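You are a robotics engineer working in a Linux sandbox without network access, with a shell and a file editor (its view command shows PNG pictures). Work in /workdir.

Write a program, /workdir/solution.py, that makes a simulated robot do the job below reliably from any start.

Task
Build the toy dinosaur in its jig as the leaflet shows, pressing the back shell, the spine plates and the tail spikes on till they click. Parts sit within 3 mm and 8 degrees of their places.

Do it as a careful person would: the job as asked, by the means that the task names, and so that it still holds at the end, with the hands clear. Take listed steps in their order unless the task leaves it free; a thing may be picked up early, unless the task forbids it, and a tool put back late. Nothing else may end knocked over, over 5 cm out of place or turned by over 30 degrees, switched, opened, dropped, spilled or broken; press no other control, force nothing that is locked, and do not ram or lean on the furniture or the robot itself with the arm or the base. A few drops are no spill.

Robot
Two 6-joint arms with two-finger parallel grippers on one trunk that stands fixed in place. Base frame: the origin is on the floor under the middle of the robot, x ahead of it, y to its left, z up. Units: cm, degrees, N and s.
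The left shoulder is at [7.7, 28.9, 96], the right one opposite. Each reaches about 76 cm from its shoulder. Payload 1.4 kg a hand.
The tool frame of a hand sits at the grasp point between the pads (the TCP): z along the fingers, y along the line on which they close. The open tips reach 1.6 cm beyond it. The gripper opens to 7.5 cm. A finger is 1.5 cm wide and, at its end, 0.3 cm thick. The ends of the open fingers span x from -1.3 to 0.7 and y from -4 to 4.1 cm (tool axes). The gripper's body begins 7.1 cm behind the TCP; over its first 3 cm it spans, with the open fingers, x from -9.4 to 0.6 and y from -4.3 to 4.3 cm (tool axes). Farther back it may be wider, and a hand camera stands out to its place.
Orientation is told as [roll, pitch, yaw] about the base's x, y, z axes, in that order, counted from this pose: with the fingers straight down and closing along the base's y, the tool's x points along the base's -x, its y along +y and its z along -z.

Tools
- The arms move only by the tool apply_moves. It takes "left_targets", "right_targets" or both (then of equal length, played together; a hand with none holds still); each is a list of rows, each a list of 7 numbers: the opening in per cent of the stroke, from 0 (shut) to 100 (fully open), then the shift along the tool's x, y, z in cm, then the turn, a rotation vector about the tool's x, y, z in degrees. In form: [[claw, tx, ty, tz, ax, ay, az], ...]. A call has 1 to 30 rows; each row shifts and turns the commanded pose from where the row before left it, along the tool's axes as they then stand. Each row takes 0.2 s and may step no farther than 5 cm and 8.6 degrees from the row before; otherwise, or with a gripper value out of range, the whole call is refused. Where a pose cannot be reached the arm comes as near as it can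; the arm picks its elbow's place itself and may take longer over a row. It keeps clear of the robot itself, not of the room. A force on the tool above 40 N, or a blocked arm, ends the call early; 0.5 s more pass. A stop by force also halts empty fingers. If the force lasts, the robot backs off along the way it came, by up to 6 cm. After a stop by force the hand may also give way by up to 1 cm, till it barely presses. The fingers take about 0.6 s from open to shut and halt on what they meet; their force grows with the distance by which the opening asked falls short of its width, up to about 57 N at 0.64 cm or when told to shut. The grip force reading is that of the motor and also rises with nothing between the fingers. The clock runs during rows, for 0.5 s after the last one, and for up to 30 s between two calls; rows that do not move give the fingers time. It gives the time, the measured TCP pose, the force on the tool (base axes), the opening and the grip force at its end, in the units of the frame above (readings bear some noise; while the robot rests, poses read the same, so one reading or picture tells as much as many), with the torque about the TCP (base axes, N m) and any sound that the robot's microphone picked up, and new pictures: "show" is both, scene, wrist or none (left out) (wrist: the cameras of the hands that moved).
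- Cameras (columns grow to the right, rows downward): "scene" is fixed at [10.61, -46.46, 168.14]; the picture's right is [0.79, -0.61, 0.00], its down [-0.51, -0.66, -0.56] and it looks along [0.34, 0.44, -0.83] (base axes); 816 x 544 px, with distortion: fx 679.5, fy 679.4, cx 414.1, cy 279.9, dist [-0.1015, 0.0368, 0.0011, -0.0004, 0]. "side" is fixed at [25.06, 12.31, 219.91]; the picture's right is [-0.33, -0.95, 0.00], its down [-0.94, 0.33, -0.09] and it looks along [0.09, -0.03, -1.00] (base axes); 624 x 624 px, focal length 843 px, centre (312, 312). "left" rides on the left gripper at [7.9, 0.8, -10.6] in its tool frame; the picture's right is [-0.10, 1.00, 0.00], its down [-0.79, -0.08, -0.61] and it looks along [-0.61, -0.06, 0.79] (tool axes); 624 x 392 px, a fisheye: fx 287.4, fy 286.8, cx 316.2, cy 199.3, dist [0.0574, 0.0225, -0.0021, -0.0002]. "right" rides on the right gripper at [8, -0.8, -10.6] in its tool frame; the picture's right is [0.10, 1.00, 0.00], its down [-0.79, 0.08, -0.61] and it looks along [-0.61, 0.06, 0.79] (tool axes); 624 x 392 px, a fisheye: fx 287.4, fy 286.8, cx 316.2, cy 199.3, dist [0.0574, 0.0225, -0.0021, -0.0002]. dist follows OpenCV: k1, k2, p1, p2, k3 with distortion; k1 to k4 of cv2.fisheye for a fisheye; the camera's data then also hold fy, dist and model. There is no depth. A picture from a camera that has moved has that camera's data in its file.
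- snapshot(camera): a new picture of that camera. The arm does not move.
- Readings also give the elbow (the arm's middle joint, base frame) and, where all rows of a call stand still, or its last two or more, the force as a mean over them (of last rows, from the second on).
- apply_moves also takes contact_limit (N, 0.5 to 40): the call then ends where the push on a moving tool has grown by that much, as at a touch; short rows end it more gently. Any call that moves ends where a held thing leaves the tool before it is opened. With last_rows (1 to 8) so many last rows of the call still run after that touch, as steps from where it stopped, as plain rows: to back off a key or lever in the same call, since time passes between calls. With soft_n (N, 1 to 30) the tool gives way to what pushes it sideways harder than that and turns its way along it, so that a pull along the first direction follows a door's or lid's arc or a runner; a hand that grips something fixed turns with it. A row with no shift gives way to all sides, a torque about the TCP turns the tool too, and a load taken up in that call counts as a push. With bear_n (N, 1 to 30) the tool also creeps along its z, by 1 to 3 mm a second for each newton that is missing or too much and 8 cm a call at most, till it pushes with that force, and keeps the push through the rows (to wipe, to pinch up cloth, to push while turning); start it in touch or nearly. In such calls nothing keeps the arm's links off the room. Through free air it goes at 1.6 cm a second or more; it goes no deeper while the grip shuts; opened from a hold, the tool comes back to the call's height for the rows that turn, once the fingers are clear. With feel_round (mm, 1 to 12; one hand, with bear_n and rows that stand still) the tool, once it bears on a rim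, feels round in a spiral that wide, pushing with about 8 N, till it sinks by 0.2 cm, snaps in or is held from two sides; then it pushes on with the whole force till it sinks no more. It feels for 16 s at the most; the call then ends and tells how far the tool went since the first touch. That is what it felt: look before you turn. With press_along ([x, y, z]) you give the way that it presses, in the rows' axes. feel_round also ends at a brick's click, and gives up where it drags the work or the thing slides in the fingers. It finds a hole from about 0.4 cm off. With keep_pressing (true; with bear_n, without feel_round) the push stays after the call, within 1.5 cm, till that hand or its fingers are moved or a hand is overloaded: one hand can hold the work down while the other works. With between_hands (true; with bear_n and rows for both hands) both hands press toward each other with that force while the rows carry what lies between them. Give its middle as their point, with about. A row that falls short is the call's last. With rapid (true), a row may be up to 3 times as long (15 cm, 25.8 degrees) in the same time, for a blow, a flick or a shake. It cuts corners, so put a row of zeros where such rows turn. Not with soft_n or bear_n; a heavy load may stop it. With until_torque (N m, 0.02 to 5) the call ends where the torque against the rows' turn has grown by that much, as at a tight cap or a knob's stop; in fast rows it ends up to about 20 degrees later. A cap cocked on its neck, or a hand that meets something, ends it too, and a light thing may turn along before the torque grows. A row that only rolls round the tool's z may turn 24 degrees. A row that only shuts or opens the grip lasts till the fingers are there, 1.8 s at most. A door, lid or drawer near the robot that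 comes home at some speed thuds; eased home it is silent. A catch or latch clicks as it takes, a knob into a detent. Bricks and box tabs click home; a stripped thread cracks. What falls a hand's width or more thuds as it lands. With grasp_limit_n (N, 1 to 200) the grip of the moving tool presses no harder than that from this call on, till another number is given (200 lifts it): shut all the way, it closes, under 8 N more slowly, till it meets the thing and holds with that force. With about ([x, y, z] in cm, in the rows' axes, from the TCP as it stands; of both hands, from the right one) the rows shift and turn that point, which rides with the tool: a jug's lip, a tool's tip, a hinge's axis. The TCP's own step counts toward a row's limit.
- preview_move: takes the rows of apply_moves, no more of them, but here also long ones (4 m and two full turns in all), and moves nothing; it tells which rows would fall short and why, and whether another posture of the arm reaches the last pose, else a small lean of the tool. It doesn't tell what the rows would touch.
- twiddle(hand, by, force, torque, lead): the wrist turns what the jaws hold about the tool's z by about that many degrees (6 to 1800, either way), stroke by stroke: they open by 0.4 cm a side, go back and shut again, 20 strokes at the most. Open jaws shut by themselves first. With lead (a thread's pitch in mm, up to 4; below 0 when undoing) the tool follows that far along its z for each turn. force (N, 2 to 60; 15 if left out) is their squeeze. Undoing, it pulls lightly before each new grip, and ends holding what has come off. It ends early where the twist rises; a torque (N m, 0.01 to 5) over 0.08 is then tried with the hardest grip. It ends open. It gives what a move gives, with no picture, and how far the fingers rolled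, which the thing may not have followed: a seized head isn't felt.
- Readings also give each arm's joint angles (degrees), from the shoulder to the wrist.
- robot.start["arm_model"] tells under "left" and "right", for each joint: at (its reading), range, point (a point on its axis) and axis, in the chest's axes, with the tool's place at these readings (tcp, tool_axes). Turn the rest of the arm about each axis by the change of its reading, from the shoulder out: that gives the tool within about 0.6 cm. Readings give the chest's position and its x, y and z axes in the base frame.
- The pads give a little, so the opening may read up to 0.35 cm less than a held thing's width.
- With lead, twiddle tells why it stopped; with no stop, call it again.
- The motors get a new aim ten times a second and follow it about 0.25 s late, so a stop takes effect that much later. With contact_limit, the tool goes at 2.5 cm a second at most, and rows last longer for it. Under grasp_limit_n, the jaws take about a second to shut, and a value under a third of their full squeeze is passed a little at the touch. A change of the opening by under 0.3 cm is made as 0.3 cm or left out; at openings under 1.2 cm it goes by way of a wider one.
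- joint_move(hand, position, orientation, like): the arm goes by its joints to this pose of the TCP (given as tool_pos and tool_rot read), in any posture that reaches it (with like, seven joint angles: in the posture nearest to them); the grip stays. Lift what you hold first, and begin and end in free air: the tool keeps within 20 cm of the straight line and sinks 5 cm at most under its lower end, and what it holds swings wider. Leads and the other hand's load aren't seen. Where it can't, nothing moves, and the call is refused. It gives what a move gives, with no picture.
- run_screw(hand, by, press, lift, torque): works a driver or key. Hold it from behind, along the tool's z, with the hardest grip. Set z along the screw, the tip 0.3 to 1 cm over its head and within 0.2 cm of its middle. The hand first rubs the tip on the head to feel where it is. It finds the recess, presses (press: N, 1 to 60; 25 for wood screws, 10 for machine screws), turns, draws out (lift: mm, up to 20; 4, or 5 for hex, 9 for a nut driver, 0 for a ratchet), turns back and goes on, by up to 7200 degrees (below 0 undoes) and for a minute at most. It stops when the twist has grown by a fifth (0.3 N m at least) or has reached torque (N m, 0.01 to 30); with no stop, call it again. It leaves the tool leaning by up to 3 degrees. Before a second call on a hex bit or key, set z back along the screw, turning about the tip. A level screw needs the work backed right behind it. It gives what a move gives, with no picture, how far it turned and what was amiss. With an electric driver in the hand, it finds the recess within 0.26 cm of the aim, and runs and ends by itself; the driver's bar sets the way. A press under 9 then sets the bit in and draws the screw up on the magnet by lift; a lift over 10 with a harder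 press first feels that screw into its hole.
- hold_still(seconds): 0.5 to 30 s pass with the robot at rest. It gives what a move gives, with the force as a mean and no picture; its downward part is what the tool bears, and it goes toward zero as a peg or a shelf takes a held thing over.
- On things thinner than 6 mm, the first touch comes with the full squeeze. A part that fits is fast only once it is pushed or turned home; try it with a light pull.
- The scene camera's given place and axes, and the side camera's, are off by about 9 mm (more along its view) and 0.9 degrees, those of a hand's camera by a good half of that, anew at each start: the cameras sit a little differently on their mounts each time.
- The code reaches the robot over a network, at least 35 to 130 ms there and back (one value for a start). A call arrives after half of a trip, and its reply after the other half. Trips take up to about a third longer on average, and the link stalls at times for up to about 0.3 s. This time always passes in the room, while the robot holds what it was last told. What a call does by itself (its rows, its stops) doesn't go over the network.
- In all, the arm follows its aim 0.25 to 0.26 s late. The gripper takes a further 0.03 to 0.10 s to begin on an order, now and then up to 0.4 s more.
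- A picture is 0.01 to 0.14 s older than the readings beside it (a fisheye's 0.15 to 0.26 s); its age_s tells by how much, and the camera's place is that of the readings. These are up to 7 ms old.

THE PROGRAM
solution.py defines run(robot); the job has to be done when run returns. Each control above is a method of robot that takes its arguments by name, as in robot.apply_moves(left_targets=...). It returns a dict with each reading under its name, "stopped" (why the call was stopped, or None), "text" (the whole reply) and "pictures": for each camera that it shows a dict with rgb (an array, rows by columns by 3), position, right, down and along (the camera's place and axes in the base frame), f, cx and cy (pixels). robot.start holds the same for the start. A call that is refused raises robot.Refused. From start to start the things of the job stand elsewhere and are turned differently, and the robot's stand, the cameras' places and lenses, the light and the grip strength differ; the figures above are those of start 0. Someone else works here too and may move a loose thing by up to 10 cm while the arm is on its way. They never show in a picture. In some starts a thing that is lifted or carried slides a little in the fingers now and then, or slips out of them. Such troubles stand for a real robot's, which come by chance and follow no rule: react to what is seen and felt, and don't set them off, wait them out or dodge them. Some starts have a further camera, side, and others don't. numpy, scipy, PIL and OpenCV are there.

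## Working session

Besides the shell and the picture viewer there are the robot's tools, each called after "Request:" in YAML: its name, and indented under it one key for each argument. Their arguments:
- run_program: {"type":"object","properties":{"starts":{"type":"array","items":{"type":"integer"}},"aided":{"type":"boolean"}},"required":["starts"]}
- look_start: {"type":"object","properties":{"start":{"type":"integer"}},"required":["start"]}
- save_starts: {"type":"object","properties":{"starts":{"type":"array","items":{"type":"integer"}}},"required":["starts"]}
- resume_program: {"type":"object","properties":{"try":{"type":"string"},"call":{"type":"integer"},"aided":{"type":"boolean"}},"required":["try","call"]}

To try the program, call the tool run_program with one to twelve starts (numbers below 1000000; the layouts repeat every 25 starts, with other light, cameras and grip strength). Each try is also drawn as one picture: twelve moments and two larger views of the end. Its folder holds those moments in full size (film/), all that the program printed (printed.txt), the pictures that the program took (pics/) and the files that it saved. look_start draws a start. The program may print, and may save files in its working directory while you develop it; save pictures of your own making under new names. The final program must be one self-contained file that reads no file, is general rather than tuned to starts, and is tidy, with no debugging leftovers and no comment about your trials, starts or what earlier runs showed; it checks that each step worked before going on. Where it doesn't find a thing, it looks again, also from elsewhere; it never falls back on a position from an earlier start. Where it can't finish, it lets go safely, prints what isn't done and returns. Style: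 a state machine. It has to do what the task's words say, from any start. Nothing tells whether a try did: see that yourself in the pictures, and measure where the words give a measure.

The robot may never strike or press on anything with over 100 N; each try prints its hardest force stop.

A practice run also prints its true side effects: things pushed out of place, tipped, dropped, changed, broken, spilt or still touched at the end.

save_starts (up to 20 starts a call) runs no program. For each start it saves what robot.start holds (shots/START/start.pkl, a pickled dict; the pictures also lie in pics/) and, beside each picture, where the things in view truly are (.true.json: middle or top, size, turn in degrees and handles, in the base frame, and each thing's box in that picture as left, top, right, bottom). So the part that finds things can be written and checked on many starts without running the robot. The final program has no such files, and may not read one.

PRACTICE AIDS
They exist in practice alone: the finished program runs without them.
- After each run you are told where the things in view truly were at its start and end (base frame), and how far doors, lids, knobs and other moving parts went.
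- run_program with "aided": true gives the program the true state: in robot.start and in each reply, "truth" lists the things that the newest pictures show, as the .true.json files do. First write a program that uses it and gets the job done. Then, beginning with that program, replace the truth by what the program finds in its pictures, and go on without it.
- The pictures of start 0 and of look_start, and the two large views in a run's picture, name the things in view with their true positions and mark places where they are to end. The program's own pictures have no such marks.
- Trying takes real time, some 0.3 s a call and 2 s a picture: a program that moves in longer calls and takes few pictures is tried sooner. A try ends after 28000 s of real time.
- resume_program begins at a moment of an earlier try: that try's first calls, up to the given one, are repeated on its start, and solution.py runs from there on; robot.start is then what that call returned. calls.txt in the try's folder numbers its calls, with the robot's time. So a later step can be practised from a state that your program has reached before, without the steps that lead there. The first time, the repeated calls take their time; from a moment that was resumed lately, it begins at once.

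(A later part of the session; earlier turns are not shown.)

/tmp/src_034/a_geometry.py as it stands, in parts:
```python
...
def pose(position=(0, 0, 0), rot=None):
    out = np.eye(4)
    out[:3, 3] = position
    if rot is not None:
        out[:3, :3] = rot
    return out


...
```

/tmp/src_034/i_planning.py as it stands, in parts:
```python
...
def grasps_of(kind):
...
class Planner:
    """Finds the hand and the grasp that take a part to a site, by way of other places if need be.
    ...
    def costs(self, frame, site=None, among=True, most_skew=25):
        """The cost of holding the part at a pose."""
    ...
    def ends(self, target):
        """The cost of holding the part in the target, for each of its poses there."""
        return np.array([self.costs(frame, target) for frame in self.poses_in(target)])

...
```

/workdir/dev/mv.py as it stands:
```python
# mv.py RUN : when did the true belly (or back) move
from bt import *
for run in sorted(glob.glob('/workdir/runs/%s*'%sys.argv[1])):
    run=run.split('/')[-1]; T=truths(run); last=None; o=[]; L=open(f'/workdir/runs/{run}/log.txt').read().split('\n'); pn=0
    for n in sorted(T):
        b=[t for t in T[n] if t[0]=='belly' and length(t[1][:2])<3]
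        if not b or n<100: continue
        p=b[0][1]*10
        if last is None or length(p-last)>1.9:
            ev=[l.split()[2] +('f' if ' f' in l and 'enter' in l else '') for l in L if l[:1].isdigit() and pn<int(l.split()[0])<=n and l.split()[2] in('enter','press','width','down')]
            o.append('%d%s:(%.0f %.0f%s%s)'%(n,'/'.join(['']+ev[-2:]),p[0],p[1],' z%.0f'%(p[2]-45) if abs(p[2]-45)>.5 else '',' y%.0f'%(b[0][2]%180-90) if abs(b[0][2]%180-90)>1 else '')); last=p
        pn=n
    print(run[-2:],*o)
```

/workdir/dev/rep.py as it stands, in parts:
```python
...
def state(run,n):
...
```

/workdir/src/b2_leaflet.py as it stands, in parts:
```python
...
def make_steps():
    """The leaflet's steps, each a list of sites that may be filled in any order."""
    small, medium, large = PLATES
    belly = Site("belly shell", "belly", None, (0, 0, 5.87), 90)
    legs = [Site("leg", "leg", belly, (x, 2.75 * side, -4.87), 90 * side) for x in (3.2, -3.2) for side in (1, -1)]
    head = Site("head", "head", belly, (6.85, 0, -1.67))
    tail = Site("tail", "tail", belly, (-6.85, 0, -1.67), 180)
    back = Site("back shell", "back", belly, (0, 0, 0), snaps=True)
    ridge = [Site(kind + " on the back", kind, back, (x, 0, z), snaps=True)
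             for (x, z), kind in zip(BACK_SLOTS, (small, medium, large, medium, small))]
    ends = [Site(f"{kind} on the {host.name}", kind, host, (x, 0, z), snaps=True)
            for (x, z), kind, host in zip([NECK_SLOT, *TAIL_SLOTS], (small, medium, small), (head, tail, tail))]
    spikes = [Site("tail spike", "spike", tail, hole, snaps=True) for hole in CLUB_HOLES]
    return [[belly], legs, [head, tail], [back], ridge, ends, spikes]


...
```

```bash
cd /workdir && cat src/e_arm.py
```

```text
# ---------------------------------------------------------------- arms

JOINT_STIFFNESS = np.radians([8000, 8000, 8000, 1000, 1000, 1000])  # N cm per degree
JOINT_FRICTION = np.array([0.18, 0.78, 0.5, 0.35, 0.3, 0.25])  # degrees by which a joint trails
RELUCTANCE = np.array([0.3, 0.15, 0.2, 0.03, 0.03, 0.03])  # of each joint, to take part in a fine correction
FIX_WEIGHTS = np.array([1, 1, 0.5, 0, 0, 0.2])
GEAR_PLAY = 0.15
STROKE = 7.5
ROW_SHIFT, ROW_TURN, ROW_SWING = 3.5, 8.0, 9.0
BALL_RADII = np.array([5, 6, 5, 4.7, 4.7, 5, 4.6, 4.2, 8, 4.5, 2])
LINK_BALLS = slice(0, 8)


class Calibration:
    """Where the tool truly is at given joint readings: a Kalman filter on the arm's flaws.

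    Each joint has an offset, a passing drift, a flex under gravity and gear play.
    The arm's base and the tool each have a small twist besides.
    """

    DRIFT = np.array([0.1, 0.1, 0.12, 0.2, 0.15, 0.15])

    def __init__(self, chain, base):
        self.chain, self.base, self.tip = chain, base, np.eye(4)
        self.flaws = np.array([np.zeros(6), np.zeros(6), [0, 0.02, 0.015, 0.05, 0.05, 0],
                               [-GEAR_PLAY, 0, 0, 0, -0.07, -0.05]])
        self.covariance = np.diag(np.r_[0.8, 0.8, 0.8, 3, 3, 3, self.DRIFT, 0, 0.01, 0.01, 0.02, 0.02, 0,
                                        0.04, 0, 0, 0, 0.04, 0.04, 2.5, 2.5, 1.2, 0.4, 0.8, 1.5,
                                        0.15, 0.15, 0.15, 0.4, 0.4, 0.4] ** 2)
        self.angles, self.play = chain.home, np.zeros(6)

    def _terms(self, angles):
        tool, points, axes = self.chain.joints(angles)
        masses = np.repeat((tool[..., :3, 3] - 9 * tool[..., :3, 2])[..., None, :], 6, -2)
        masses[..., 1, :] = (masses[..., 1, :] + points[..., 2, :]) / 2
        load = (axes * np.cross(masses - points, -Z)).sum(-1)
        return np.stack(np.broadcast_arrays(1.0, 1.0, load, self.play), -2)

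    def _bend(self, angles):
        return (self.flaws * self._terms(angles)).sum(-2)

    def tool(self, angles):
        return self.base @ self.chain.forward(angles + self._bend(angles)) @ self.tip

    def balls(self, angles):
        """The centres of balls, of BALL_RADII, that cover the arm's links and its hand."""
        tool, points, _ = self.chain.joints(angles + self._bend(angles))
        shoulder, elbow, wrist, motor = np.moveaxis(points[..., 1:5, :], -2, 0)
        hand = np.moveaxis(carry(tool, [(-4.4, 0, -16.6), (-4.4, 0, -7), (0, 0, -1), (8, 0, -10.6)]), -2, 0)
        centres = [(shoulder + elbow) / 2, *np.linspace(elbow, wrist, 5), hand[0] + 6.5 * unit(motor - hand[0]), *hand]
        return carry(self.base, np.stack(centres, -2))

    def solve(self, goal, near=None):
        """Joint readings that put the tool at a pose in the world, and by how much they miss it."""
        bent, miss = self.chain.solve(inverse(self.base) @ goal @ inverse(self.tip), near, self.chain.usable)
        return bent - self._bend(bent - self._bend(bent)), miss

    def advance(self, angles):
        """Takes in a new reading."""
        moved, self.angles = angles - self.angles, angles
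        self.play = np.clip(self.play + moved / GEAR_PLAY, -1, 1)
        keep = np.ones(len(self.covariance))
        keep[6:12] = np.exp(-np.abs(moved) / 10 - 0.02)
        self.flaws[1] *= keep[6:12]
        self.covariance *= np.outer(keep, keep)
        self.covariance[6:12, 6:12] += np.diag(self.DRIFT ** 2 * (1 - keep[6:12] ** 2))

    def _sensitivity(self):
        tool, shoulder = self.tool(self.angles), carry(self.base, self.chain.points[0])
        jacobian = np.kron(np.eye(2), self.base[:3, :3]) @ self.chain.jacobian(self.angles + self._bend(self.angles))[1]
        base = np.eye(6)
        base[:3, 3:] = np.radians(np.cross(np.eye(3), tool[:3, 3] - shoulder)).T
        return np.hstack([*(jacobian * term for term in self._terms(self.angles)), base,
                          np.kron(np.eye(2), tool[:3, :3])])

    def doubt(self):
        """The covariance of the tool's pose."""
        sensitivity = self._sensitivity()
        return sensitivity @ self.covariance @ sensitivity.T

    def learn(self, tool, covariance):
        """Takes in the tool's pose as fitted to a picture, with doubt() as its prior."""
        doubt = self.doubt()
        gain = self.covariance @ self._sensitivity().T @ np.linalg.inv(doubt)
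        self.covariance -= gain @ (doubt - covariance) @ gain.T
        for _ in range(3):
            step = gain @ twist_between(self.tool(self.angles), tool)
            self.flaws += step[:24].reshape(4, 6)
            self.base = twisted(self.base, step[24:30], carry(self.base, self.chain.points[0]))
            self.tip = self.tip @ pose(step[30:33], rotation(step[33:]))


def camera_pose(picture):
    left, _, right = np.linalg.svd(np.array([picture["right"], picture["down"], picture["along"]]).T)
    return pose(picture["position"], left @ right)


class Arm:
    """Moves one hand by its joints and keeps track of where it is and what it holds."""

    def __init__(self, robot, side, base):
        self.robot, self.side = robot, side
        self.chain = Chain(robot.start, side)
        self.calibration = Calibration(self.chain, base)
        self.mount = inverse(read_pose(robot.start, side)) @ camera_pose(robot.start["pictures"][side])
        self.balance = np.zeros(2)
        self.opening = STROKE
        self.held = self.grasp = self.partner = None
        self.sag, self.drag = np.zeros(6), np.zeros(6)
        self.sounds = []
        self.read(robot.start)
        self.command = self.angles

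    @property
    def angles(self):
        return self.calibration.angles

    @property
    def pose(self):
        """The tool's pose in the world, as last seen and carried on by the readings."""
        return self.calibration.tool(self.angles)

    @property
    def snapped(self):
        return self.sounds[-1:] == ["snap"]

    def read(self, reply):
        self.reply, self.width = reply, reply[self.side + "_width"]
        self.sounds += re.findall("snap|pop", str(reply.get("heard")))
        rough = np.array(reply[self.side + "_joint angles"])[MOTORS]
        self.calibration.advance(self.chain.solve(read_pose(reply, self.side), rough)[0])
        if self.held is not None:
            self.held.pose = self.pose @ self.grasp

    def solve(self, goal):
        return self.calibration.solve(goal, self.angles)[0]

    def follow(self, postures, **options):
        """Commands the joints through these postures. Returns whether they got to the last."""
        rows, reached = [], []
        for posture in np.clip(postures, *self.chain.usable):
            start = reached[-1] if reached else self.command
            count = 1
            while True:
                between = np.linspace(start, posture, count + 1)
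                frames = self.chain.forward(between)
                steps = [inverse(a) @ b for a, b in zip(frames, frames[1:])]
                steps = np.array([np.r_[step[:3, 3], rotation_vector(step[:3, :3])] for step in steps])
                excess = (np.linalg.norm(steps.reshape(-1, 2, 3), axis=2) / [ROW_SHIFT, ROW_TURN]).max()
                excess = max(excess, np.abs(posture - start).max() / count / ROW_SWING)
                if excess <= 1:
                    break
                count = int(count * excess) + 1
            rows += [[100 * self.opening / STROKE, *step] for step in steps.round(5).tolist()]
            reached += list(between[1:])
        for first in range(0, len(rows), 30):
            self.read(self.robot.apply_moves(**{self.side + "_targets": rows[first:first + 30]},
                                             **{"show": "none", **options}))
            self.command = reached[min(first + 30, len(rows)) - 1]
            if self.reply["stopped"] or "out of reach" in self.reply["text"]:
                self.command = self.angles + (0 if self.reply["stopped"] else self.sag)
                return False
        return True

    def resync(self):
        """In free air, makes the robot's commanded pose the one that is reckoned with here."""
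        frame = self.chain.forward(self.command)
        rot = frame @ DOWN
        turns = np.degrees([np.arctan2(rot[2, 1], rot[2, 2]), -np.arcsin(rot[2, 0]), np.arctan2(rot[1, 0], rot[0, 0])])
        self.read(self.robot.joint_move(hand=self.side, position=frame[:3, 3].tolist(), orientation=turns.tolist(),
                                        like=np.insert(self.command, 2, 0).tolist()))

    def line(self, goal):
        """Postures along the straight line from the tool's pose to the goal."""
        twist = twist_between(self.pose, goal)
        count = int(max(length(twist[:3]) / 1.5, length(twist[3:]) / 6)) + 1
        return self.solve(np.array([blend(self.pose, goal, (k + 1) / count) for k in range(count)]))

    def go(self, postures, gain=0.5, **options):
        """Goes through the postures, commanding ahead by what the joints lose to friction and sag."""
        commands, last = [], self.angles
        for posture in postures:
            self.drag = np.clip(self.drag + (posture - last) / 0.3, -1, 1)
            commands.append(posture + self.sag + self.drag * JOINT_FRICTION)
            last = posture
        arrived = self.follow(commands, **options)
        if arrived:
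            self.sag = np.clip(self.sag + gain * (last - self.angles), -4, 4)
        return arrived

    def step(self, goal, **options):
        """Goes straight to a pose in the world."""
        return self.go(self.line(goal), **options)

    def jacobian(self, point):
        """The shift of a point of the tool, and its turn, per degree of each joint, in world axes."""
        tool, jacobian = self.chain.jacobian(self.angles)
        jacobian[:3] += np.radians(np.cross(jacobian[3:].T, tool[:3, :3] @ point)).T
        return np.kron(np.eye(2), self.calibration.base[:3, :3]) @ jacobian

    def fixing(self, twist, point):
        """The turns of the joints, mostly of the wrist's, that shift and yaw a point of the tool a little."""
        jacobian = self.jacobian(point)
        weighted = jacobian.T * FIX_WEIGHTS ** 2
        return np.linalg.solve(weighted @ jacobian + np.diag(RELUCTANCE ** 2), weighted @ twist)

    def creep(self, twist, fix, point):
        """Moves the command on by a small twist, and by a fix that is left to the wrist.

        Shoulder and elbow stick and slip whenever they reverse, so they are kept going one way.
        """
        step = np.linalg.solve(self.jacobian(point), twist) + self.fixing(fix, point)
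        drag, self.drag = self.drag, np.clip(self.drag + step / 0.3, -1, 1)
        return self.follow([self.command + step + (self.drag - drag) * JOINT_FRICTION])

    def pushing(self, force, point):
        """By how much the command must lead the joints to press with a force at a point of the tool."""
        return np.degrees(force @ self.jacobian(point)[:3]) / JOINT_STIFFNESS

    def give(self, postures):
        """For each posture, by how far the command must lead the tool for each newton that it presses down."""
        shifts = self.chain.jacobian(postures)[1][:, :3]
        return np.linalg.norm((shifts * (np.degrees(shifts[:, 2]) / JOINT_STIFFNESS)[:, None]).sum(2), axis=1)

    def swinging(self, shift, point):
        """The turns of the wrist's joints that shift a point of the tool sideways, whatever its height does."""
        jacobian = self.jacobian(point)[[0, 1, 5], 3:] * [[1], [1], [0.2]]
        turns = np.linalg.solve(jacobian.T @ jacobian + 1e-3 * np.eye(3), jacobian.T @ np.r_[shift[:2], 0])
        return np.r_[0, 0, 0, turns]

    def push(self, force, point, turns=0.0):
        """Pushes straight down with a point of the tool, from wherever it has got to, while joints turn."""
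        self.drag = np.clip(self.drag + turns / 0.3, -1, 1)
        goal = self.angles + turns + self.sag + self.drag * JOINT_FRICTION + self.pushing(-Z * force, point)
        return self.follow([(self.command + goal) / 2, goal])

    def grip(self, opening, **options):
        self.opening = float(np.clip(opening, 0, STROKE))
        return self.follow([self.command] * 2, **options)

    def view(self):
        """A new picture, from where the camera is believed to be."""
        self.follow([self.command], show="wrist")
        view = View(self.reply["pictures"][self.side], self.pose @ self.mount, self.balance)
        view.pivot = inverse(self.mount)[:3, 3]
        view.riders = gripper(inverse(self.mount), self.width)
        view.prior = (view.pose, np.linalg.inv(self.calibration.doubt()))
        return view

    def calibrate_mount(self):
        """Finds where the camera sits on the hand, from the fingers at several openings."""
        weights = stiffness(0.5, 0.4)
        for opening in (STROKE, 5.0, 3.0, 1.5):
            self.grip(opening)
            view = self.view()
            view.pose, view.riders = self.mount, []
            view.prior = (self.mount, weights)
            fingers = gripper(np.eye(4), self.width)
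            fit([(view, finger) for finger in fingers[:2]], [view], fingers, (20, 10, 4, 3))
            self.mount, weights = view.pose, np.linalg.inv(view.covariance)
```

```bash
cd /workdir && cat dev/rep.py; cat dev/t_why2.py; grep -n -A12 "^RESTS\|^def twins\|^def make_spike" src/*.py | cut -c1-200; grep -n "CLUB_HOLES =" src/*.py
```

```text
from lib import *
def replies(run):
    f=open(glob.glob(f'/workdir/runs/{run}/replies.pkl')[0],'rb'); st=pickle.load(f); out=[]
    while True:
        try: out.append(pickle.load(f))
        except EOFError: return st,out
def picture(out,n):
    p=dict(list(out[n-1][2]['pictures'].values())[0]); p['rgb']=cv2.imdecode(p['rgb'],1); return p
def joint_history(run,side):
    st,out=replies(run); ch=Chain(st,side); cmd=None; H=[]
    for i,(name,kw,r) in enumerate(out):
        if isinstance(r,str): continue
        q=ch.solve(read_pose(r,side),np.array(r[side+'_joint angles'])[MOTORS])[0]
        if name=='joint_move' and kw['hand']==side:
            ro,pi,ya=kw['orientation']; cmd=pose(kw['position'],rotation(Z*ya)@rotation(Y*pi)@rotation(X*ro))@DOWN; n=1
        elif side+'_targets' in kw and cmd is not None:
            n=0
            for row in kw[side+'_targets']: cmd=cmd@pose(row[1:4],rotation(row[4:])); n+=any(abs(v)>0 for v in row[1:])
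        else: continue
        H.append((i+1,n,ch.solve(cmd,q)[0],q,r))
    return ch,H
import io
def state(run,n):
    class L(pickle.Unpickler):
        def persistent_load(s,p): return None if p[0]=='robot' else globals()[p[1]] if p[0]=='class' else SHAPES[p[1]] if p[0]=='shape' else p[1]
    f=open(f'/workdir/runs/{run}/states.pkl','rb'); best=None
    while True:
        try: s=pickle.load(f)
        except EOFError: break
        if s[0]<=n: best=s
    b=L(io.BytesIO(best[3])).load()
    for p in b.scene.parts+[x for x in [b.move and b.move.part] if x]:
        if 'pose' in p.__dict__: p.own_pose=p.__dict__.pop('pose')
    return b
def view_at(b,out,n):
    r=out[n-1][2]; side=list(r['pictures'])[0]; arm=[a for a in b.arms if a.side==side][0]; arm.read(r)
    v=View(picture(out,n),arm.pose@arm.mount,arm.balance); v.pivot=inverse(arm.mount)[:3,3]; v.riders=gripper(inverse(arm.mount),arm.width); v.prior=(v.pose,np.linalg.inv(arm.calibration.doubt()))
    return arm,v
if __name__=='__main__':
    from plot import grid
    st,out=replies(sys.argv[1]); ims=[picture(out,int(n))['rgb'][:,:,::-1] for n in sys.argv[2:]]
    cv2.imwrite('/workdir/v/a.png',grid(ims,min(len(ims),2 if len(ims)<5 else 3)))
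from t_plan import *
def why(sc,arms,p,frame,site,show_all=False):
    for g in grasps_of(p.name):
        tool=frame@g.frame; lean=np.degrees(np.arccos(np.clip(-tool[2,2],-1,1))); skew=abs(tool[2,1])
        if lean>62 or skew>.42: continue
        bodies=sc.bodies(p)+[Body(p.shape,frame,'self')]
        for arm in arms:
            up=shifted(tool,way_up(tool)*hover_height(p,frame,g,site))
            r=reach(arm,np.array([tool,up]),sc)[1]
            if not np.isfinite(r).all() and not show_all: continue
            pts,needs=hand_points(arm,g.opening); lifts=way_up(tool)*np.array([0,.6,1.3,2.2,3.4,5])[:,None,None]
            gaps=[(room(carry(tool,pts)+lifts,needs,[b],.35).min().round(2),b.name) for b in bodies]
            shut=carry(tool,hand_points(arm,g.width*(g.width>1))[0])+lifts[:3]
            oth=[(room(shut,needs,[b],.6).min().round(2),b.name) for b in bodies[:-1] if b.name!='mat']
            print(arm.side[0],'w',g.width,'pen',g.penalty,'z',tool[:3,2].round(2),'x',tool[:3,0].round(1),'reach',r.round(1),'gap',*min(gaps),'others',*min(oth))
if __name__=='__main__':
    sc,arms=load(25)
    b=[p for p in sc.parts if p.name=='belly'][0]; site=sc.steps[0][0]; b.move_to(site.pose,site); site.done=True
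    p=[p for p in sc.parts if p.name=='leg'][0]
    for site in sc.steps[1][:2]:
        print(site.pose[:3,3]); why(sc,arms[:1],p,site.pose,site)
src/b1_models.py:167:def make_spike():
src/b1_models.py-168-    """The origin is the middle of the shoulder over the pin."""
src/b1_models.py-169-    body = np.vstack([level(z, r, r) for z, r in ((0, 0.6), (0.9, 0.6), (2.58, 0.15))])
src/b1_models.py-170-    return Shape([(body, CREAM), (np.vstack([level(z, 0.2, 0.2, 2, 8) for z in (0.1, -0.63)]), CREAM)])
src/b1_models.py-171-
src/b1_models.py-172-
src/b1_models.py-173-TABLE_Z = -0.8
src/b1_models.py-174-MAT_EDGES = (-17.46, 15.42, -47.21, 38.73)
src/b1_models.py-175-TABLE_EDGES = (-21, 45, -66, 54)
src/b1_models.py-176-WALL = Body(Shape([(box(-70, 70, -80, -66, -5, 80), WHITE)]), np.eye(4), "wall")
src/b1_models.py-177-TRAY = Body(Shape([(box(5.5, 50, 46.5, 110, 30, 48), DARK)]), np.eye(4), "tray")
src/b1_models.py-178-PEG = (1.3, 1.6)
src/b1_models.py-179-BACK_SLOTS = [(4.8, 3.12), (2.4, 3.52), (0, 3.62), (-2.4, 3.52), (-4.8, 3.12)]
--
src/b1_models.py:190:RESTS = {"belly": [-Z, Z], "back": [-Z, (0, 0.74, 0.67), (0, -0.74, 0.67)],
src/b1_models.py-191-         "leg": [-Z, (1, 0, 0.04), (-0.45, 0.89, -0.03), (-0.45, -0.89, -0.03), (0, 1, -0.03), (0, -1, -0.03),
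src/b1_models.py-192-                 (-0.98, 0, -0.2)],
src/b1_models.py-193-         "head": [-Z, (0.03, 1, 0), (0.03, -1, 0), (0.19, 0, 0.98)],
src/b1_models.py-194-         "tail": [-Z, (-0.05, 1, 0), (-0.05, -1, 0), (0.13, 0, 0.99)],
src/b1_models.py-195-         "spike": [X, (0.966, 0, 0.258)], **{kind: [Y] for kind in PLATES}}
src/b1_models.py-196-
src/b1_models.py-197-
src/b1_models.py:198:def twins(kind):
src/b1_models.py-199-    """The turns of a part about its own z that leave it looking the same."""
src/b1_models.py-200-    step = 15 if kind == "spike" else 360 if kind in ("leg", "head", "tail") else 180
src/b1_models.py-201-    return [turned(Z * angle) for angle in range(0, 360, step)]
src/b1_models.py-202-
src/b1_models.py-203-
src/b1_models.py-204-def mismatch(kind, frame, other):
src/b1_models.py-205-    """By how many cm and degrees two poses of a part differ."""
src/b1_models.py-206-    turn = min(length(twist_between(frame @ twin, other)[3:]) for twin in twins(kind))
src/b1_models.py-207-    return (length(twist_between(frame, other, SHAPES[kind].centre)[:3]),
src/b1_models.py-208-            angle_between(frame[:3, 2], other[:3, 2]) if kind == "spike" else turn)
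src/b1_models.py-209-
src/b1_models.py-210-
src/b1_models.py:182:CLUB_HOLES = [(x, y, 1.41) for y in (0.9, -0.9) for x in (8.11, 10.51)]
```

```bash
cd /workdir && cat src/b1_models.py
```

```text
# ---------------------------------------------------------------- shapes

def box(x0, x1, y0, y1, z0, z1):
    return np.array(list(itertools.product((x0, x1), (y0, y1), (z0, z1))), float)


def loft(rings, paint):
    return [(np.vstack(pair), paint) for pair in zip(rings, rings[1:])]


def circle(centre, radius, corners=12):
    """A level circle that runs clockwise, as the rim of a hole does."""
    angle = -np.linspace(0, 2 * np.pi, corners + 1)
    return np.asarray(centre, float) + radius * np.c_[np.cos(angle), np.sin(angle), 0 * angle]


def rectangle(x0, x1, y0, y1, z):
    return np.array([(x0, y0, z), (x1, y0, z), (x1, y1, z), (x0, y1, z), (x0, y0, z)], float)


# Per level z of a finger: its back edge (x) and its inner and outer face (y).
FINGER_LEVELS = [(1.63, -0.42, 0, 0.36), (0.9, -1.05, 0, 0.47), (0.2, -1.62, 0, 0.58), (-0.52, -2.1, 0, 0.69),
                 (-2.33, -3.87, 0.14, 1.43), (-3.25, -4.7, 0.22, 1.8), (-4.15, -5.95, 0.3, 2.17),
                 (-5.9, -9.4, 0.45, 2.7)]
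FINGERTIP, PAD_EDGE = FINGER_LEVELS[0][0], 0.75
FINGERS = [Shape(loft([box(back, 0.42, side * inner, side * outer, z, z)[::2]
                       for z, back, inner, outer in FINGER_LEVELS], DARK)) for side in (1, -1)]
PALM = Shape([(box(-9.4, 0.6, -4.4, 4.4, -11, -6.9), DARK), (box(-9, 0.8, -6.4, 6.4, -7, -5.6), DARK)])


def gripper(tool, width):
    return [Body(FINGERS[0], tool @ pose(Y * width / 2), "finger"),
            Body(FINGERS[1], tool @ pose(-Y * width / 2), "finger"), Body(PALM, tool, "palm")]


def oval(a, b, power=2.0, corners=16):
    """A superellipse with these half axes, as rows of two coordinates."""
    angle = np.linspace(0, 2 * np.pi, corners, endpoint=False)
    ring = np.c_[np.cos(angle), np.sin(angle)].round(9)
    return np.sign(ring) * np.abs(ring) ** (2 / power) * [a, b]


def section(x, half_width, bottom, top, power=2.0, corners=16):
    ring = oval(half_width, (top - bottom) / 2, power, corners) + [0, (top + bottom) / 2]
    return np.insert(ring, 0, x, axis=1)


def level(z, half_depth, half_width, power=2.0, corners=16, x=0.0, y=0.0):
    return np.insert(oval(half_depth, half_width, power, corners) + [x, y], 2, z, axis=1)


def stud(height, neck, reach, flange, thickness):
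    """A flanged stud that stands out along -x."""
    return [(np.vstack([section(x, radius, height - radius, height + radius) for x in ends]), GREEN)
            for radius, ends in ((neck, (0.05, -reach)), (flange, (-reach, -reach - thickness)))]


def boss(x, z, paint):
    return np.vstack([level(h, 0.93, 0.48, 2.9, 12, x) for h in (z, z - 1.2)]), paint


def slot(x, z):
    return rectangle(x - 0.43, x + 0.43, -0.18, 0.18, z)[::-1], Z


def mirrored(points):
    return [np.asarray(points, float) * [x, y, 1] for x in (1, -1) for y in (1, -1)]


def flat(points, z=0.0):
    return np.insert(np.asarray(points, float), 2, z, axis=1)


def make_bench():
    """Jig, mat and racks. The origin lies on the mat under the cradle; the head end is +y."""
    jig = [(box(-2.6, 2.6, -6.87, 6.87, 1, 3.8), WHITE), (box(-5.44, 5.44, -19.46, 15.96, 0, 1), BLUE),
           (box(-4.71, -3.3, 10.22, 14.23, 1, 1.01), WHITE), (box(-4.71, -3.3, -18.02, -14.01, 1, 1.01), WHITE)]
    jig_rims = [(rectangle(-2.6, 2.6, -6.87, 6.87, 3.8), Z)]
    for half, y0, y1 in ((1.65, 11.04, 13.51), (2.19, -17.99, -14.33)):
        jig.append((box(-half, half, y0, y1, 1, 4.2), WHITE))
        jig += [(box(side * half, side * (half - 0.35), y0, y1, 4.2, 4.69), WHITE) for side in (1, -1)]
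        top = rectangle(0.35 - half, half - 0.35, y0, y1, 4.2)
        jig_rims += [(top[:2], Z), (top[2:4], Z)]
    racks = [(3.5, 11.98, -42.75, -23.77), (-3, 0, -40.75, -24.76)]
    rack_rims = [(rectangle(*rack, 1.2), Z) for rack in racks]
    rack_rims += [(circle((-1.5, -38.76 + 4 * k, 1.2), 0.26), Z) for k in range(4)]
    mat = [(box(*MAT_EDGES, TABLE_Z, 0), MAT), (box(-17.04, -15.61, -45.78, -36.77, 0, 0.01), WHITE)]
    return [Body(Shape(jig, jig_rims), np.eye(4), "jig"), Body(Shape(mat), np.eye(4), "mat"),
            Body(Shape([(box(*rack, 0, 1.2), WHITE) for rack in racks], rack_rims), np.eye(4), "racks")]


def make_leaflet(leeway=(0, 0, 0)):
    """The leaflet on its stand, swollen by a leeway. The origin is the middle of its lower edge."""
    corners = np.vstack([box(0, 20, -21, 21, 0, 0.5), box(15, 15.5, -21, 21, 26.5, 26.5)])
    return Shape([(np.vstack([corners + shift for shift in mirrored(leeway)]), WHITE)])


def make_belly():
    """The origin is the middle of the top face; x runs along the shell."""
    stations = [(4.37, 2.71, 2.6), (5.22, 2.6, 2.42), (5.98, 2.25, 2.24), (6.54, 1.79, 1.87), (6.8, 1.24, 1.38)]
    notch = 0.88

    def wall(x, width, depth, z):
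        return x, width * (1 - (z / depth) ** 3.8) ** (1 / 3.8), -z

    keel = [wall(*s, notch + (s[2] - notch) * share) for s in stations for share in (0, 0.3, 0.6, 0.85, 0.97)]
    edge = [(3.61, 2.71, 2.6)] + stations
    corner = [wall(*s, z) for s in edge for z in (0, notch)] + [*box(3.61, 6.8, 0.51, 0.51, -notch, 0)[::1]]
    pieces = [np.vstack(mirrored(keel)), box(-2.79, 2.79, -2.7, 2.7, -notch, 0), *mirrored(corner)]
    middle = [(2.11, 0), (2.11, 2.34), (2.79, 2.34), (2.79, 2.7), (0, 2.7)]
    end = [(3.61, 2.34), (4.39, 2.34), (4.39, 1.09), (6.44, 1.09), (6.44, 0.51), (6.8, 0.51),
           *[s[:2] for s in edge[::-1]], (3.61, 2.34)]
    rims = [(line[::way], Z) for face in (middle, end) for line, way in zip(mirrored(flat(face)), (1, -1, -1, 1))]
    rims += [(circle(centre, 0.23), Z) for centre in mirrored((*PEG, 0))]
    return Shape([(piece, CREAM) for piece in pieces], rims)


def make_back():
    """The origin is the middle of the face that meets the belly."""
    plan = np.vstack(mirrored(flat([(0.675, 1), (0.778, 0.957), (0.937, 0.718), (0.985, 0.533), (1, 0.4)])))
    rings = [plan * [a, b, 0] + Z * z for z, a, b in ((0, 6.79, 2.68), (0.78, 6.8, 2.66), (1.56, 6.53, 2.52),
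                                                      (2.27, 5.93, 2.0), (3.05, 4.12, 1.3), (3.5, 2.13, 0.43))]
    pegs = [(np.vstack([level(z, 0.2, 0.2, 2, 8, x, y) for z in (0.1, -0.6)]), TEAL)
            for x, y, _ in mirrored((*PEG, 0))]
    return Shape(loft(rings[:4], TEAL) + [(np.vstack(rings[3:]), TEAL)] + pegs
                 + [boss(*s, TEAL) for s in BACK_SLOTS], [slot(*s) for s in BACK_SLOTS])


def make_leg():
    """The origin lies under the flat inner face; x points to the toes."""
    rings = [level(z, a, b, 2.6, 20, a) for z, a, b in (
        (0, 0.96, 1.14), (0.1, 0.98, 1.18), (1.39, 0.77, 0.89), (2.33, 0.8, 0.97), (3.56, 0.885, 1.29),
        (4.67, 0.885, 1.29), (5.35, 0.705, 0.98), (5.7, 0.39, 0.4))]
    return Shape([(np.vstack(rings[a:b]), GREEN) for a, b in ((0, 3), (2, 4), (3, 6), (5, 8))]
                 + stud(4.35, 0.35, 0.54, 0.62, 0.21))


def make_head():
    """The origin lies under the face that carries the stud; x points to the snout."""
    rings = [section(*s, 2.83, 20) for s in (
        (0, 1.19, 0, 2.58), (2.08, 1.0, 0.32, 2.42), (3.63, 0.865, 0.38, 2.12), (4.89, 1.07, 0, 2.24),
        (6.41, 0.915, 0.05, 1.75), (7.48, 0.63, 0.15, 1.27), (7.81, 0.24, 0.44, 0.97))]
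    return Shape([(np.vstack(rings[a:b]), GREEN) for a, b in ((0, 2), (1, 3), (2, 4), (3, 5), (4, 7))]
                 + stud(1.05, 0.45, 0.52, 0.775, 0.2) + [boss(*NECK_SLOT, GREEN)], [slot(*NECK_SLOT)])


def make_tail():
    """The origin lies under the face that carries the stud; x points to the club."""
    rings = [section(*s, 20) for s in (
        (0, 1.185, 0, 2.59, 2.85), (3.23, 1.005, 0.03, 2.14, 2.85), (6.21, 0.825, 0.04, 1.57, 2.85),
        (7.27, 1.595, 0, 1.45, 4.8), (11.22, 1.595, 0, 1.47, 4.8), (12.07, 0.7, 0.37, 1.13, 4.8),
        (12.19, 0.25, 0.51, 0.93, 4.8))]
    return Shape([(np.vstack(rings[a:b]), GREEN) for a, b in ((0, 3), (2, 4), (3, 7))]
                 + stud(1.05, 0.45, 0.52, 0.775, 0.2) + [boss(*s, GREEN) for s in TAIL_SLOTS],
                 [slot(*s) for s in TAIL_SLOTS] + [(circle(hole, 0.225), Z) for hole in CLUB_HOLES])


def make_plate(half_width, height, paint):
    """The origin is the middle of the shoulder over the tab; x runs along the plate."""
    edge = [(0.7, 0.15, 0), (half_width, 0.15, 0.466 * height), (0.16, 0.15, height)]
    face = [(0.64, 0.25, 0.06), (half_width - 0.08, 0.25, 0.466 * height), (0.11, 0.25, height - 0.08)]
    return Shape([(np.vstack(mirrored(edge + face)), paint), (box(-0.4, 0.4, -0.15, 0.15, -0.7, 0.1), paint)])


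def make_spike():
    """The origin is the middle of the shoulder over the pin."""
    body = np.vstack([level(z, r, r) for z, r in ((0, 0.6), (0.9, 0.6), (2.58, 0.15))])
    return Shape([(body, CREAM), (np.vstack([level(z, 0.2, 0.2, 2, 8) for z in (0.1, -0.63)]), CREAM)])


TABLE_Z = -0.8
MAT_EDGES = (-17.46, 15.42, -47.21, 38.73)
TABLE_EDGES = (-21, 45, -66, 54)
WALL = Body(Shape([(box(-70, 70, -80, -66, -5, 80), WHITE)]), np.eye(4), "wall")
TRAY = Body(Shape([(box(5.5, 50, 46.5, 110, 30, 48), DARK)]), np.eye(4), "tray")
PEG = (1.3, 1.6)
BACK_SLOTS = [(4.8, 3.12), (2.4, 3.52), (0, 3.62), (-2.4, 3.52), (-4.8, 3.12)]
NECK_SLOT = (1.71, 2.68)
TAIL_SLOTS = [(1.61, 2.6), (4.3, 2.14)]
CLUB_HOLES = [(x, y, 1.41) for y in (0.9, -0.9) for x in (8.11, 10.51)]
SHAPES = {"belly": make_belly(), "back": make_back(), "leg": make_leg(), "head": make_head(),
          "tail": make_tail(), "spike": make_spike(), "small plate": make_plate(0.94, 1.89, YELLOW),
          "medium plate": make_plate(1.05, 2.45, ORANGE), "large plate": make_plate(1.1, 2.96, RED)}
COUNTS = {"belly": 1, "back": 1, "leg": 4, "head": 1, "tail": 1, "spike": 4,
          "small plate": 4, "medium plate": 3, "large plate": 1}
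PLATES = [kind for kind in SHAPES if "plate" in kind]
# The directions, in a part's own axes, that can point down while it lies loose.
RESTS = {"belly": [-Z, Z], "back": [-Z, (0, 0.74, 0.67), (0, -0.74, 0.67)],
         "leg": [-Z, (1, 0, 0.04), (-0.45, 0.89, -0.03), (-0.45, -0.89, -0.03), (0, 1, -0.03), (0, -1, -0.03),
                 (-0.98, 0, -0.2)],
         "head": [-Z, (0.03, 1, 0), (0.03, -1, 0), (0.19, 0, 0.98)],
         "tail": [-Z, (-0.05, 1, 0), (-0.05, -1, 0), (0.13, 0, 0.99)],
         "spike": [X, (0.966, 0, 0.258)], **{kind: [Y] for kind in PLATES}}


def twins(kind):
    """The turns of a part about its own z that leave it looking the same."""
    step = 15 if kind == "spike" else 360 if kind in ("leg", "head", "tail") else 180
    return [turned(Z * angle) for angle in range(0, 360, step)]


def mismatch(kind, frame, other):
    """By how many cm and degrees two poses of a part differ."""
    turn = min(length(twist_between(frame @ twin, other)[3:]) for twin in twins(kind))
    return (length(twist_between(frame, other, SHAPES[kind].centre)[:3]),
            angle_between(frame[:3, 2], other[:3, 2]) if kind == "spike" else turn)


class Part(Body):
    """A piece of the toy. It lies loose, is held, or sits in a site."""

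    def __init__(self, kind, frame):
        self.site = None
        super().__init__(SHAPES[kind], frame, kind)
        self.paint = self.shape.paints[0]
        self.lies_flat = False
        self.quality = 0.0

    @property
    def fixed(self):
        return self.site is not None and self.site.done

    @property
    def root(self):
        return self.site.host.part.root if self.fixed and self.site.snaps else self

    @property
    def pose(self):
        return self.own_pose if self.root is self else self.site.pose

    @pose.setter
    def pose(self, frame):
        self.own_pose = frame

    def move_to(self, frame, site=None, home=False):
        if self.site is not None:
            self.site.part, self.site.done = None, False
        self.pose, self.site, self.lies_flat = frame, site, False
        if site is not None:
            site.part, site.done = self, home
```

```bash
cd /workdir/dev && cat > t_sp.py <<'E'
from rep import *
import time
run,n=sys.argv[1],int(sys.argv[2])
b=state(run,n); sc=b.scene
p=[p for p in sc.parts if p.name=='spike' and not p.fixed][0]
tg=b.target
print(p.pose.round(2), tg.pose[:3,3])
pl=Planner(sc,b.arms,p,grasps_of('spike'))
t=time.time(); ends=pl.ends(tg); st=pl.costs(p.pose); print(time.time()-t)
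for k,g in enumerate(pl.grasps):
    if np.isfinite(ends[:,:,k]).any() or np.isfinite(st[:,k]).any():
        print(k,g.frame[:3,1].round(1),g.frame[:3,2].round(2),'start',st[:,k].round(1),'end',ends[:,:,k].min(0).round(1),np.isfinite(ends[:,:,k]).sum())
E
python3 t_sp.py 034_start35 1477
```

```text
[[ -0.13   0.86   0.5    9.72]
 [  0.22   0.51  -0.83 -15.26]
 [ -0.97  -0.    -0.26   0.81]
 [  0.     0.     0.     1.  ]] [ -0.73  -17.383   5.62 ]
2.7972776889801025
0 [0. 1. 0.] [ 0.  0. -1.] start [inf inf] end [inf 1.3] 1
1 [0. 1. 0.] [-0.13  0.   -0.99] start [inf inf] end [inf 2.1] 1
2 [0. 1. 0.] [-0.26  0.   -0.97] start [inf inf] end [4.9 2.9] 3
3 [0. 1. 0.] [-0.38  0.   -0.92] start [inf inf] end [5.1 3.9] 3
4 [0. 1. 0.] [-0.5   0.   -0.87] start [inf inf] end [6.6 5.7] 3
5 [0. 1. 0.] [-0.61  0.   -0.79] start [inf inf] end [8.2 inf] 1
6 [0. 1. 0.] [-0.71  0.   -0.71] start [inf inf] end [9.2 inf] 1
32 [0. 1. 0.] [0.87 0.   0.5 ] start [inf 0.9] end [inf inf] 0
33 [0. 1. 0.] [0.92 0.   0.38] start [inf 0.3] end [inf inf] 0
34 [0. 1. 0.] [0.97 0.   0.26] start [inf  0.] end [inf inf] 0
35 [0. 1. 0.] [0.99 0.   0.13] start [inf 0.3] end [inf inf] 0
36 [0. 1. 0.] [1. 0. 0.] start [inf 0.8] end [inf inf] 0
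37 [0. 1. 0.] [ 0.99  0.   -0.13] start [inf 1.8] end [inf inf] 0
38 [0. 1. 0.] [ 0.97  0.   -0.26] start [inf 2.9] end [inf inf] 0
40 [0. 1. 0.] [ 0.87  0.   -0.5 ] start [inf inf] end [10.7  8.6] 5
41 [0. 1. 0.] [ 0.79  0.   -0.61] start [inf inf] end [9.5 7.1] 7
42 [0. 1. 0.] [ 0.71  0.   -0.71] start [inf inf] end [8.3 6. ] 7
43 [0. 1. 0.] [ 0.61  0.   -0.79] start [inf inf] end [7.1 4.8] 8
44 [0. 1. 0.] [ 0.5   0.   -0.87] start [inf inf] end [6.4 3.2] 8
45 [0. 1. 0.] [ 0.38  0.   -0.92] start [inf inf] end [6.3 1.8] 7
46 [0. 1. 0.] [ 0.26  0.   -0.97] start [inf inf] end [inf  1.] 5
47 [0. 1. 0.] [ 0.13  0.   -0.99] start [inf inf] end [inf 0.6] 1
48 [ 0. -1.  0.] [ 0.  0. -1.] start [inf inf] end [inf 1.3] 1
49 [ 0. -1.  0.] [-0.13  0.   -0.99] start [inf inf] end [inf 0.6] 1
50 [ 0. -1.  0.] [-0.26  0.   -0.97] start [inf inf] end [inf  1.] 5
51 [ 0. -1.  0.] [-0.38  0.   -0.92] start [inf inf] end [6.3 1.8] 7
52 [ 0. -1.  0.] [-0.5   0.   -0.87] start [inf inf] end [6.4 3.2] 8
53 [ 0. -1.  0.] [-0.61  0.   -0.79] start [inf inf] end [7.1 4.8] 8
54 [ 0. -1.  0.] [-0.71  0.   -0.71] start [inf inf] end [8.3 6. ] 7
55 [ 0. -1.  0.] [-0.79  0.   -0.61] start [inf inf] end [9.5 7.1] 7
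56 [ 0. -1.  0.] [-0.87  0.   -0.5 ] start [inf inf] end [10.7  8.6] 5
81 [ 0. -1.  0.] [0.92 0.   0.38] start [inf 3.2] end [inf inf] 0
82 [ 0. -1.  0.] [0.97 0.   0.26] start [inf  0.] end [inf inf] 0
83 [ 0. -1.  0.] [0.99 0.   0.13] start [inf 0.3] end [inf inf] 0
84 [ 0. -1.  0.] [1. 0. 0.] start [inf 0.8] end [inf inf] 0
85 [ 0. -1.  0.] [ 0.99  0.   -0.13] start [inf 1.8] end [inf inf] 0
86 [ 0. -1.  0.] [ 0.97  0.   -0.26] start [inf 3.8] end [inf inf] 0
90 [ 0. -1.  0.] [ 0.71  0.   -0.71] start [inf inf] end [9.2 inf] 1
91 [ 0. -1.  0.] [ 0.61  0.   -0.79] start [inf inf] end [8.2 inf] 1
92 [ 0. -1.  0.] [ 0.5   0.   -0.87] start [inf inf] end [6.6 5.7] 3
93 [ 0. -1.  0.] [ 0.38  0.   -0.92] start [inf inf] end [5.1 3.9] 3
94 [ 0. -1.  0.] [ 0.26  0.   -0.97] start [inf inf] end [4.9 2.9] 3
95 [ 0. -1.  0.] [ 0.13  0.   -0.99] start [inf inf] end [inf 2.1] 1
```

```bash
cd /workdir && for s in 35 37 39 41 43 44; do n=$(grep -m1 "PLAN tail spike" runs/034_start$s/log.txt | cut -d' ' -f1); python3 dev/ev.py 034_start$s $n 9999 | sed 's/tail spike/sp/g'; done; for s in 35 37 39 41 43 44; do tail -1 runs/034_start$s/log.txt | cut -c1-100; done
```

```text
== 034_start35 | 1133 sp r10 X(0.53 1.0mm 3d) e1 p7 p17S | 1232 sp r10 X(0.74 0.5mm 1d) e1 p17S | 1298 sp r14->[9.8 1. 0.6] | 1330 sp r10 X(0.40 2.1mm 3d) f1 p17S | 1397 sp r36->[ 10. -17. 0.6]rough | 1442 sp r21->[ 9.5 -15.2 0.8] | 1477 sp r16->[9.5 4.8 0.6] | 1510 sp r16->[-11. -40.8 0.6] | 1545 sp r16->[ 10. -17. 0.6] | 1580 sp r16->[9.5 4.8 0.6] | 1617 sp r16->[-11. -40.8 0.6] | 1650 sp r16->[ 10. -17. 0.6] | 1685 sp r16->[9.5 4.8 0.6]
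== 034_start37 | 1295 sp r12 <1299 arm found no way> <1301 REFUSED joint_move it found no way the> | 1301 sp l13 <1302 arm found no way> | 1308 sp l13 X(0.57 1.9mm 2d) e1 p17S | 1375 sp r10 X(0.74 0.2mm 1d) e0 p17S | 1446 sp r11 X(0.72 2.0mm 2d) e1 p17S | 1516 sp r14->[-11.1 -15.2 0.6] | 1549 sp r10 X(0.50 0.5mm 1d) e1 p17S
== 034_start39 | 1166 sp r10 X(0.55 0.9mm 1d) f7 X(0.52 0.7mm 0d) f0 p17S | 1275 sp r12 X(0.78 2.0mm 1d) e0 p17S | 1348 sp r14->[-10.5 -7. 0.6] X(0.56 1.3mm 6d) <1375 spike has slid in fingers> <1381 REPLAN cost 50.6 to None [-13. -7. 0.8> | 1396 sp l10 X(0.51 0.6mm 1d) e1 p17S | 1469 sp r17->[-10.8 -24.9 0.6]rough <1487 fingers don't get round spike> | 1492 sp r19->[-10. -20.8 0.6]rough | 1539 sp l9 X(0.68 0.7mm 1d) e2 p17S
== 034_start41 | 1299 sp r14->[-13. -11. 0.6] X(0.57 1.3mm 8d) <1325 spike has slid in fingers> <1330 REPLAN cost 51.1 to None [-11. -11.2 0> | 1345 sp l14->[-10.5 -3. 0.6] | 1380 sp l14->[ -9.7 -19.5 0.6] | 1418 sp l14->[-13. -7. 0.6] | 1453 sp l14->[-12.5 -19.2 0.6] | 1487 sp l10 X(0.55 1.9mm 2d) f7 f1 p17S | 1605 sp r14 X(0.74 0.5mm 1d) e0 p17S | 1675 sp r15->[-10.5 -33. 0.6] | 1707 sp l10 X(0.73 0.5mm 1d) e1 p17S | 1785 sp l21->[-13. -9. 0.6]rough | 1827 sp l14->[-10.5 -3. 0.6] | 1862 sp l10 X(0.62 0.4mm 2d) e1 p17S
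== 034_start43 | 1280 sp l9 X(0.13 10.2mm 5d) f8 X(0.22 9.6mm 9d) f8 X(0.25 9.3mm 7d) f8 X(0.21 9.2mm 9d) f8 X(0.63 9.3mm 2d) <1479 spike has slid in fingers> <1485 REPLAN cost 2.8 to sp [ 0. -0.> X(0.58 0.9mm 1d) e1 p17S | 1526 sp r10 X(0.46 1.8mm 1d) e1 p13S | 1597 sp r14->[ -2.5 -43.2 0.6] | 1635 sp r9 X(0.57 0.7mm 3d) e1 p7 p13S | 1734 sp r14->[-10.5 -33. 0.6] | 1770 sp r9 X(0.55 0.5mm 2d) e1 p7 p13S
== 034_start44 | 1334 sp l9 X(0.52 1.0mm 2d) e1 p7 p13S | 1436 sp l14->[-2. 19. 0.6] | 1470 sp l10 X(0.63 0.6mm 1d) e1 p7 p13S | 1569 sp r16->[ -2. -43. 0.6]rough | 1608 sp r10 X(0.58 0.5mm 3d) e1 p13S | 1680 sp r18->[ -1.5 -43.2 0.6]rough | 1722 sp r10 X(0.54 0.8mm 2d) e1 p17S
1720 2096s STATE report cpu 394
1621 2010s STATE report cpu 237
1617 1859s STATE report cpu 251
1938 2344s STATE report cpu 571
1881 2391s STATE report cpu 293
1798 2288s STATE report cpu 322
```

```bash
cd /workdir && python3 dev/ev.py 034_start40 0 700; python3 dev/mv.py 034_start40 2>&1 | head -20; cat dev/bt.py | head -30
```

```text
== 034_start40 missing ['belly', 'back', 'leg', 'tail', 'spike'] | 64 belly l0 <67 belly is not where it should be> | 73 belly l0 <82 belly is not where it should be> | 87 belly l1 <90 GONE leg [-16.07 21.24 2.85]> <90 something has been moved> | 104 belly l0 <107 belly is not where it should be> | 113 belly l0 e-0 | 167 leg l2 e2 | 232 leg l1 H H X(0.71 0.8mm 1d) H H H X(0.63 0.7mm 1d) e-5 e-1 <433 leg is not where it should be> <441 leg is not where it should be> | 446 leg l1 <449 leg is not where it should be> | 454 leg l1 <457 leg is not where it should be> | 462 leg l1 <465 leg is not where it should be> | 471 leg l1 <474 leg is not where it should be> | 476 leg l1 <479 leg is not where it should be> | 485 leg l1 <488 leg is not where it should be> | 494 leg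 l1 <497 leg is not where it should be>
40 134/width:(-1 -2 z45) 140:(4 -2 z10) 160/enter:(2 -2 z1) 223/enter:(3 -3 z7 y-4) 232:(12 -3 z4 y-4) 277/enter:(28 -7 z7 y4) 279:(14 -4 z4 y3)
# bt.py RUN_startN from to : belief vs truth at each 'seat' (or all looks with 'all'); errors = belief - truth in mm, world axes
from rep import *
import re
KIND={'back shell':'back','belly shell':'belly','dinosaur leg':'leg','dinosaur head':'head','dinosaur tail':'tail','small spine plate':'small plate','medium spine plate':'medium plate','large spine plate':'large plate','tail spike':'spike'}
def beliefs(run):
    f=open(f'/workdir/runs/{run}/beliefs.pkl','rb'); o={}
    while True:
        try: b=pickle.load(f); o[b[0]]=b[1:]
        except EOFError: return o
def truths(run):
    c=f'/workdir/runs/{run}/truths.pkl'
    if not os.path.exists(c):
        st,out=replies(run); out=[o for o in out if not isinstance(o[2],str)]
        L=[t for t in st['truth'] if 'large' in t['name']][0]['centre']; jig=np.array([L[0]-10.5,L[1]+30.75,72.8])
        pickle.dump({i+1:[(KIND[t['name']],np.array(t['centre'])-jig,t['yaw'],t['tilt']) for t in o[2]['truth'] if t['name'] in KIND] for i,o in enumerate(out) if o[2]['pictures']},open(c,'wb'))
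    return pickle.load(open(c,'rb'))
def match(T,name,frame):
    c=carry(frame,SHAPES[name].centre); m=[t for t in T if t[0]==name]
    if not m: return None
    t=min(m,key=lambda t:length(t[1]-c)); return c-t[1],(heading(frame[:3,0])-t[2]-90*(name=='leg')+90)%180-90,np.degrees(np.arccos(min(frame[2,2],1))),t[3]
def fmt(m): return 'none' if m is None else '(%4.1f %4.1f %4.1f y%2.0f t%.0f/%d)'%(*(10*m[0]),*m[1:])
if __name__=='__main__':
    run=sys.argv[1]; a,b=int(sys.argv[2]),int(sys.argv[3]); B,T=beliefs(run),truths(run); host=None
    for l in open(f'/workdir/runs/{run}/log.txt'):
        w=l.split()
        if not w[0].isdigit(): continue
        n=int(w[0])
        if w[2] in('PLAN','REPLAN'):
            to=l.split(' to ')[1]; host=(re.search(r'on the (\w+)',to) or [0,'tail' if 'spike' in to else 'belly'])[1]
            if a<=n<=b: print(n,' '.join(w[2:8]),'->',to[:25],l[l.find('[['):].strip()[:60])
```

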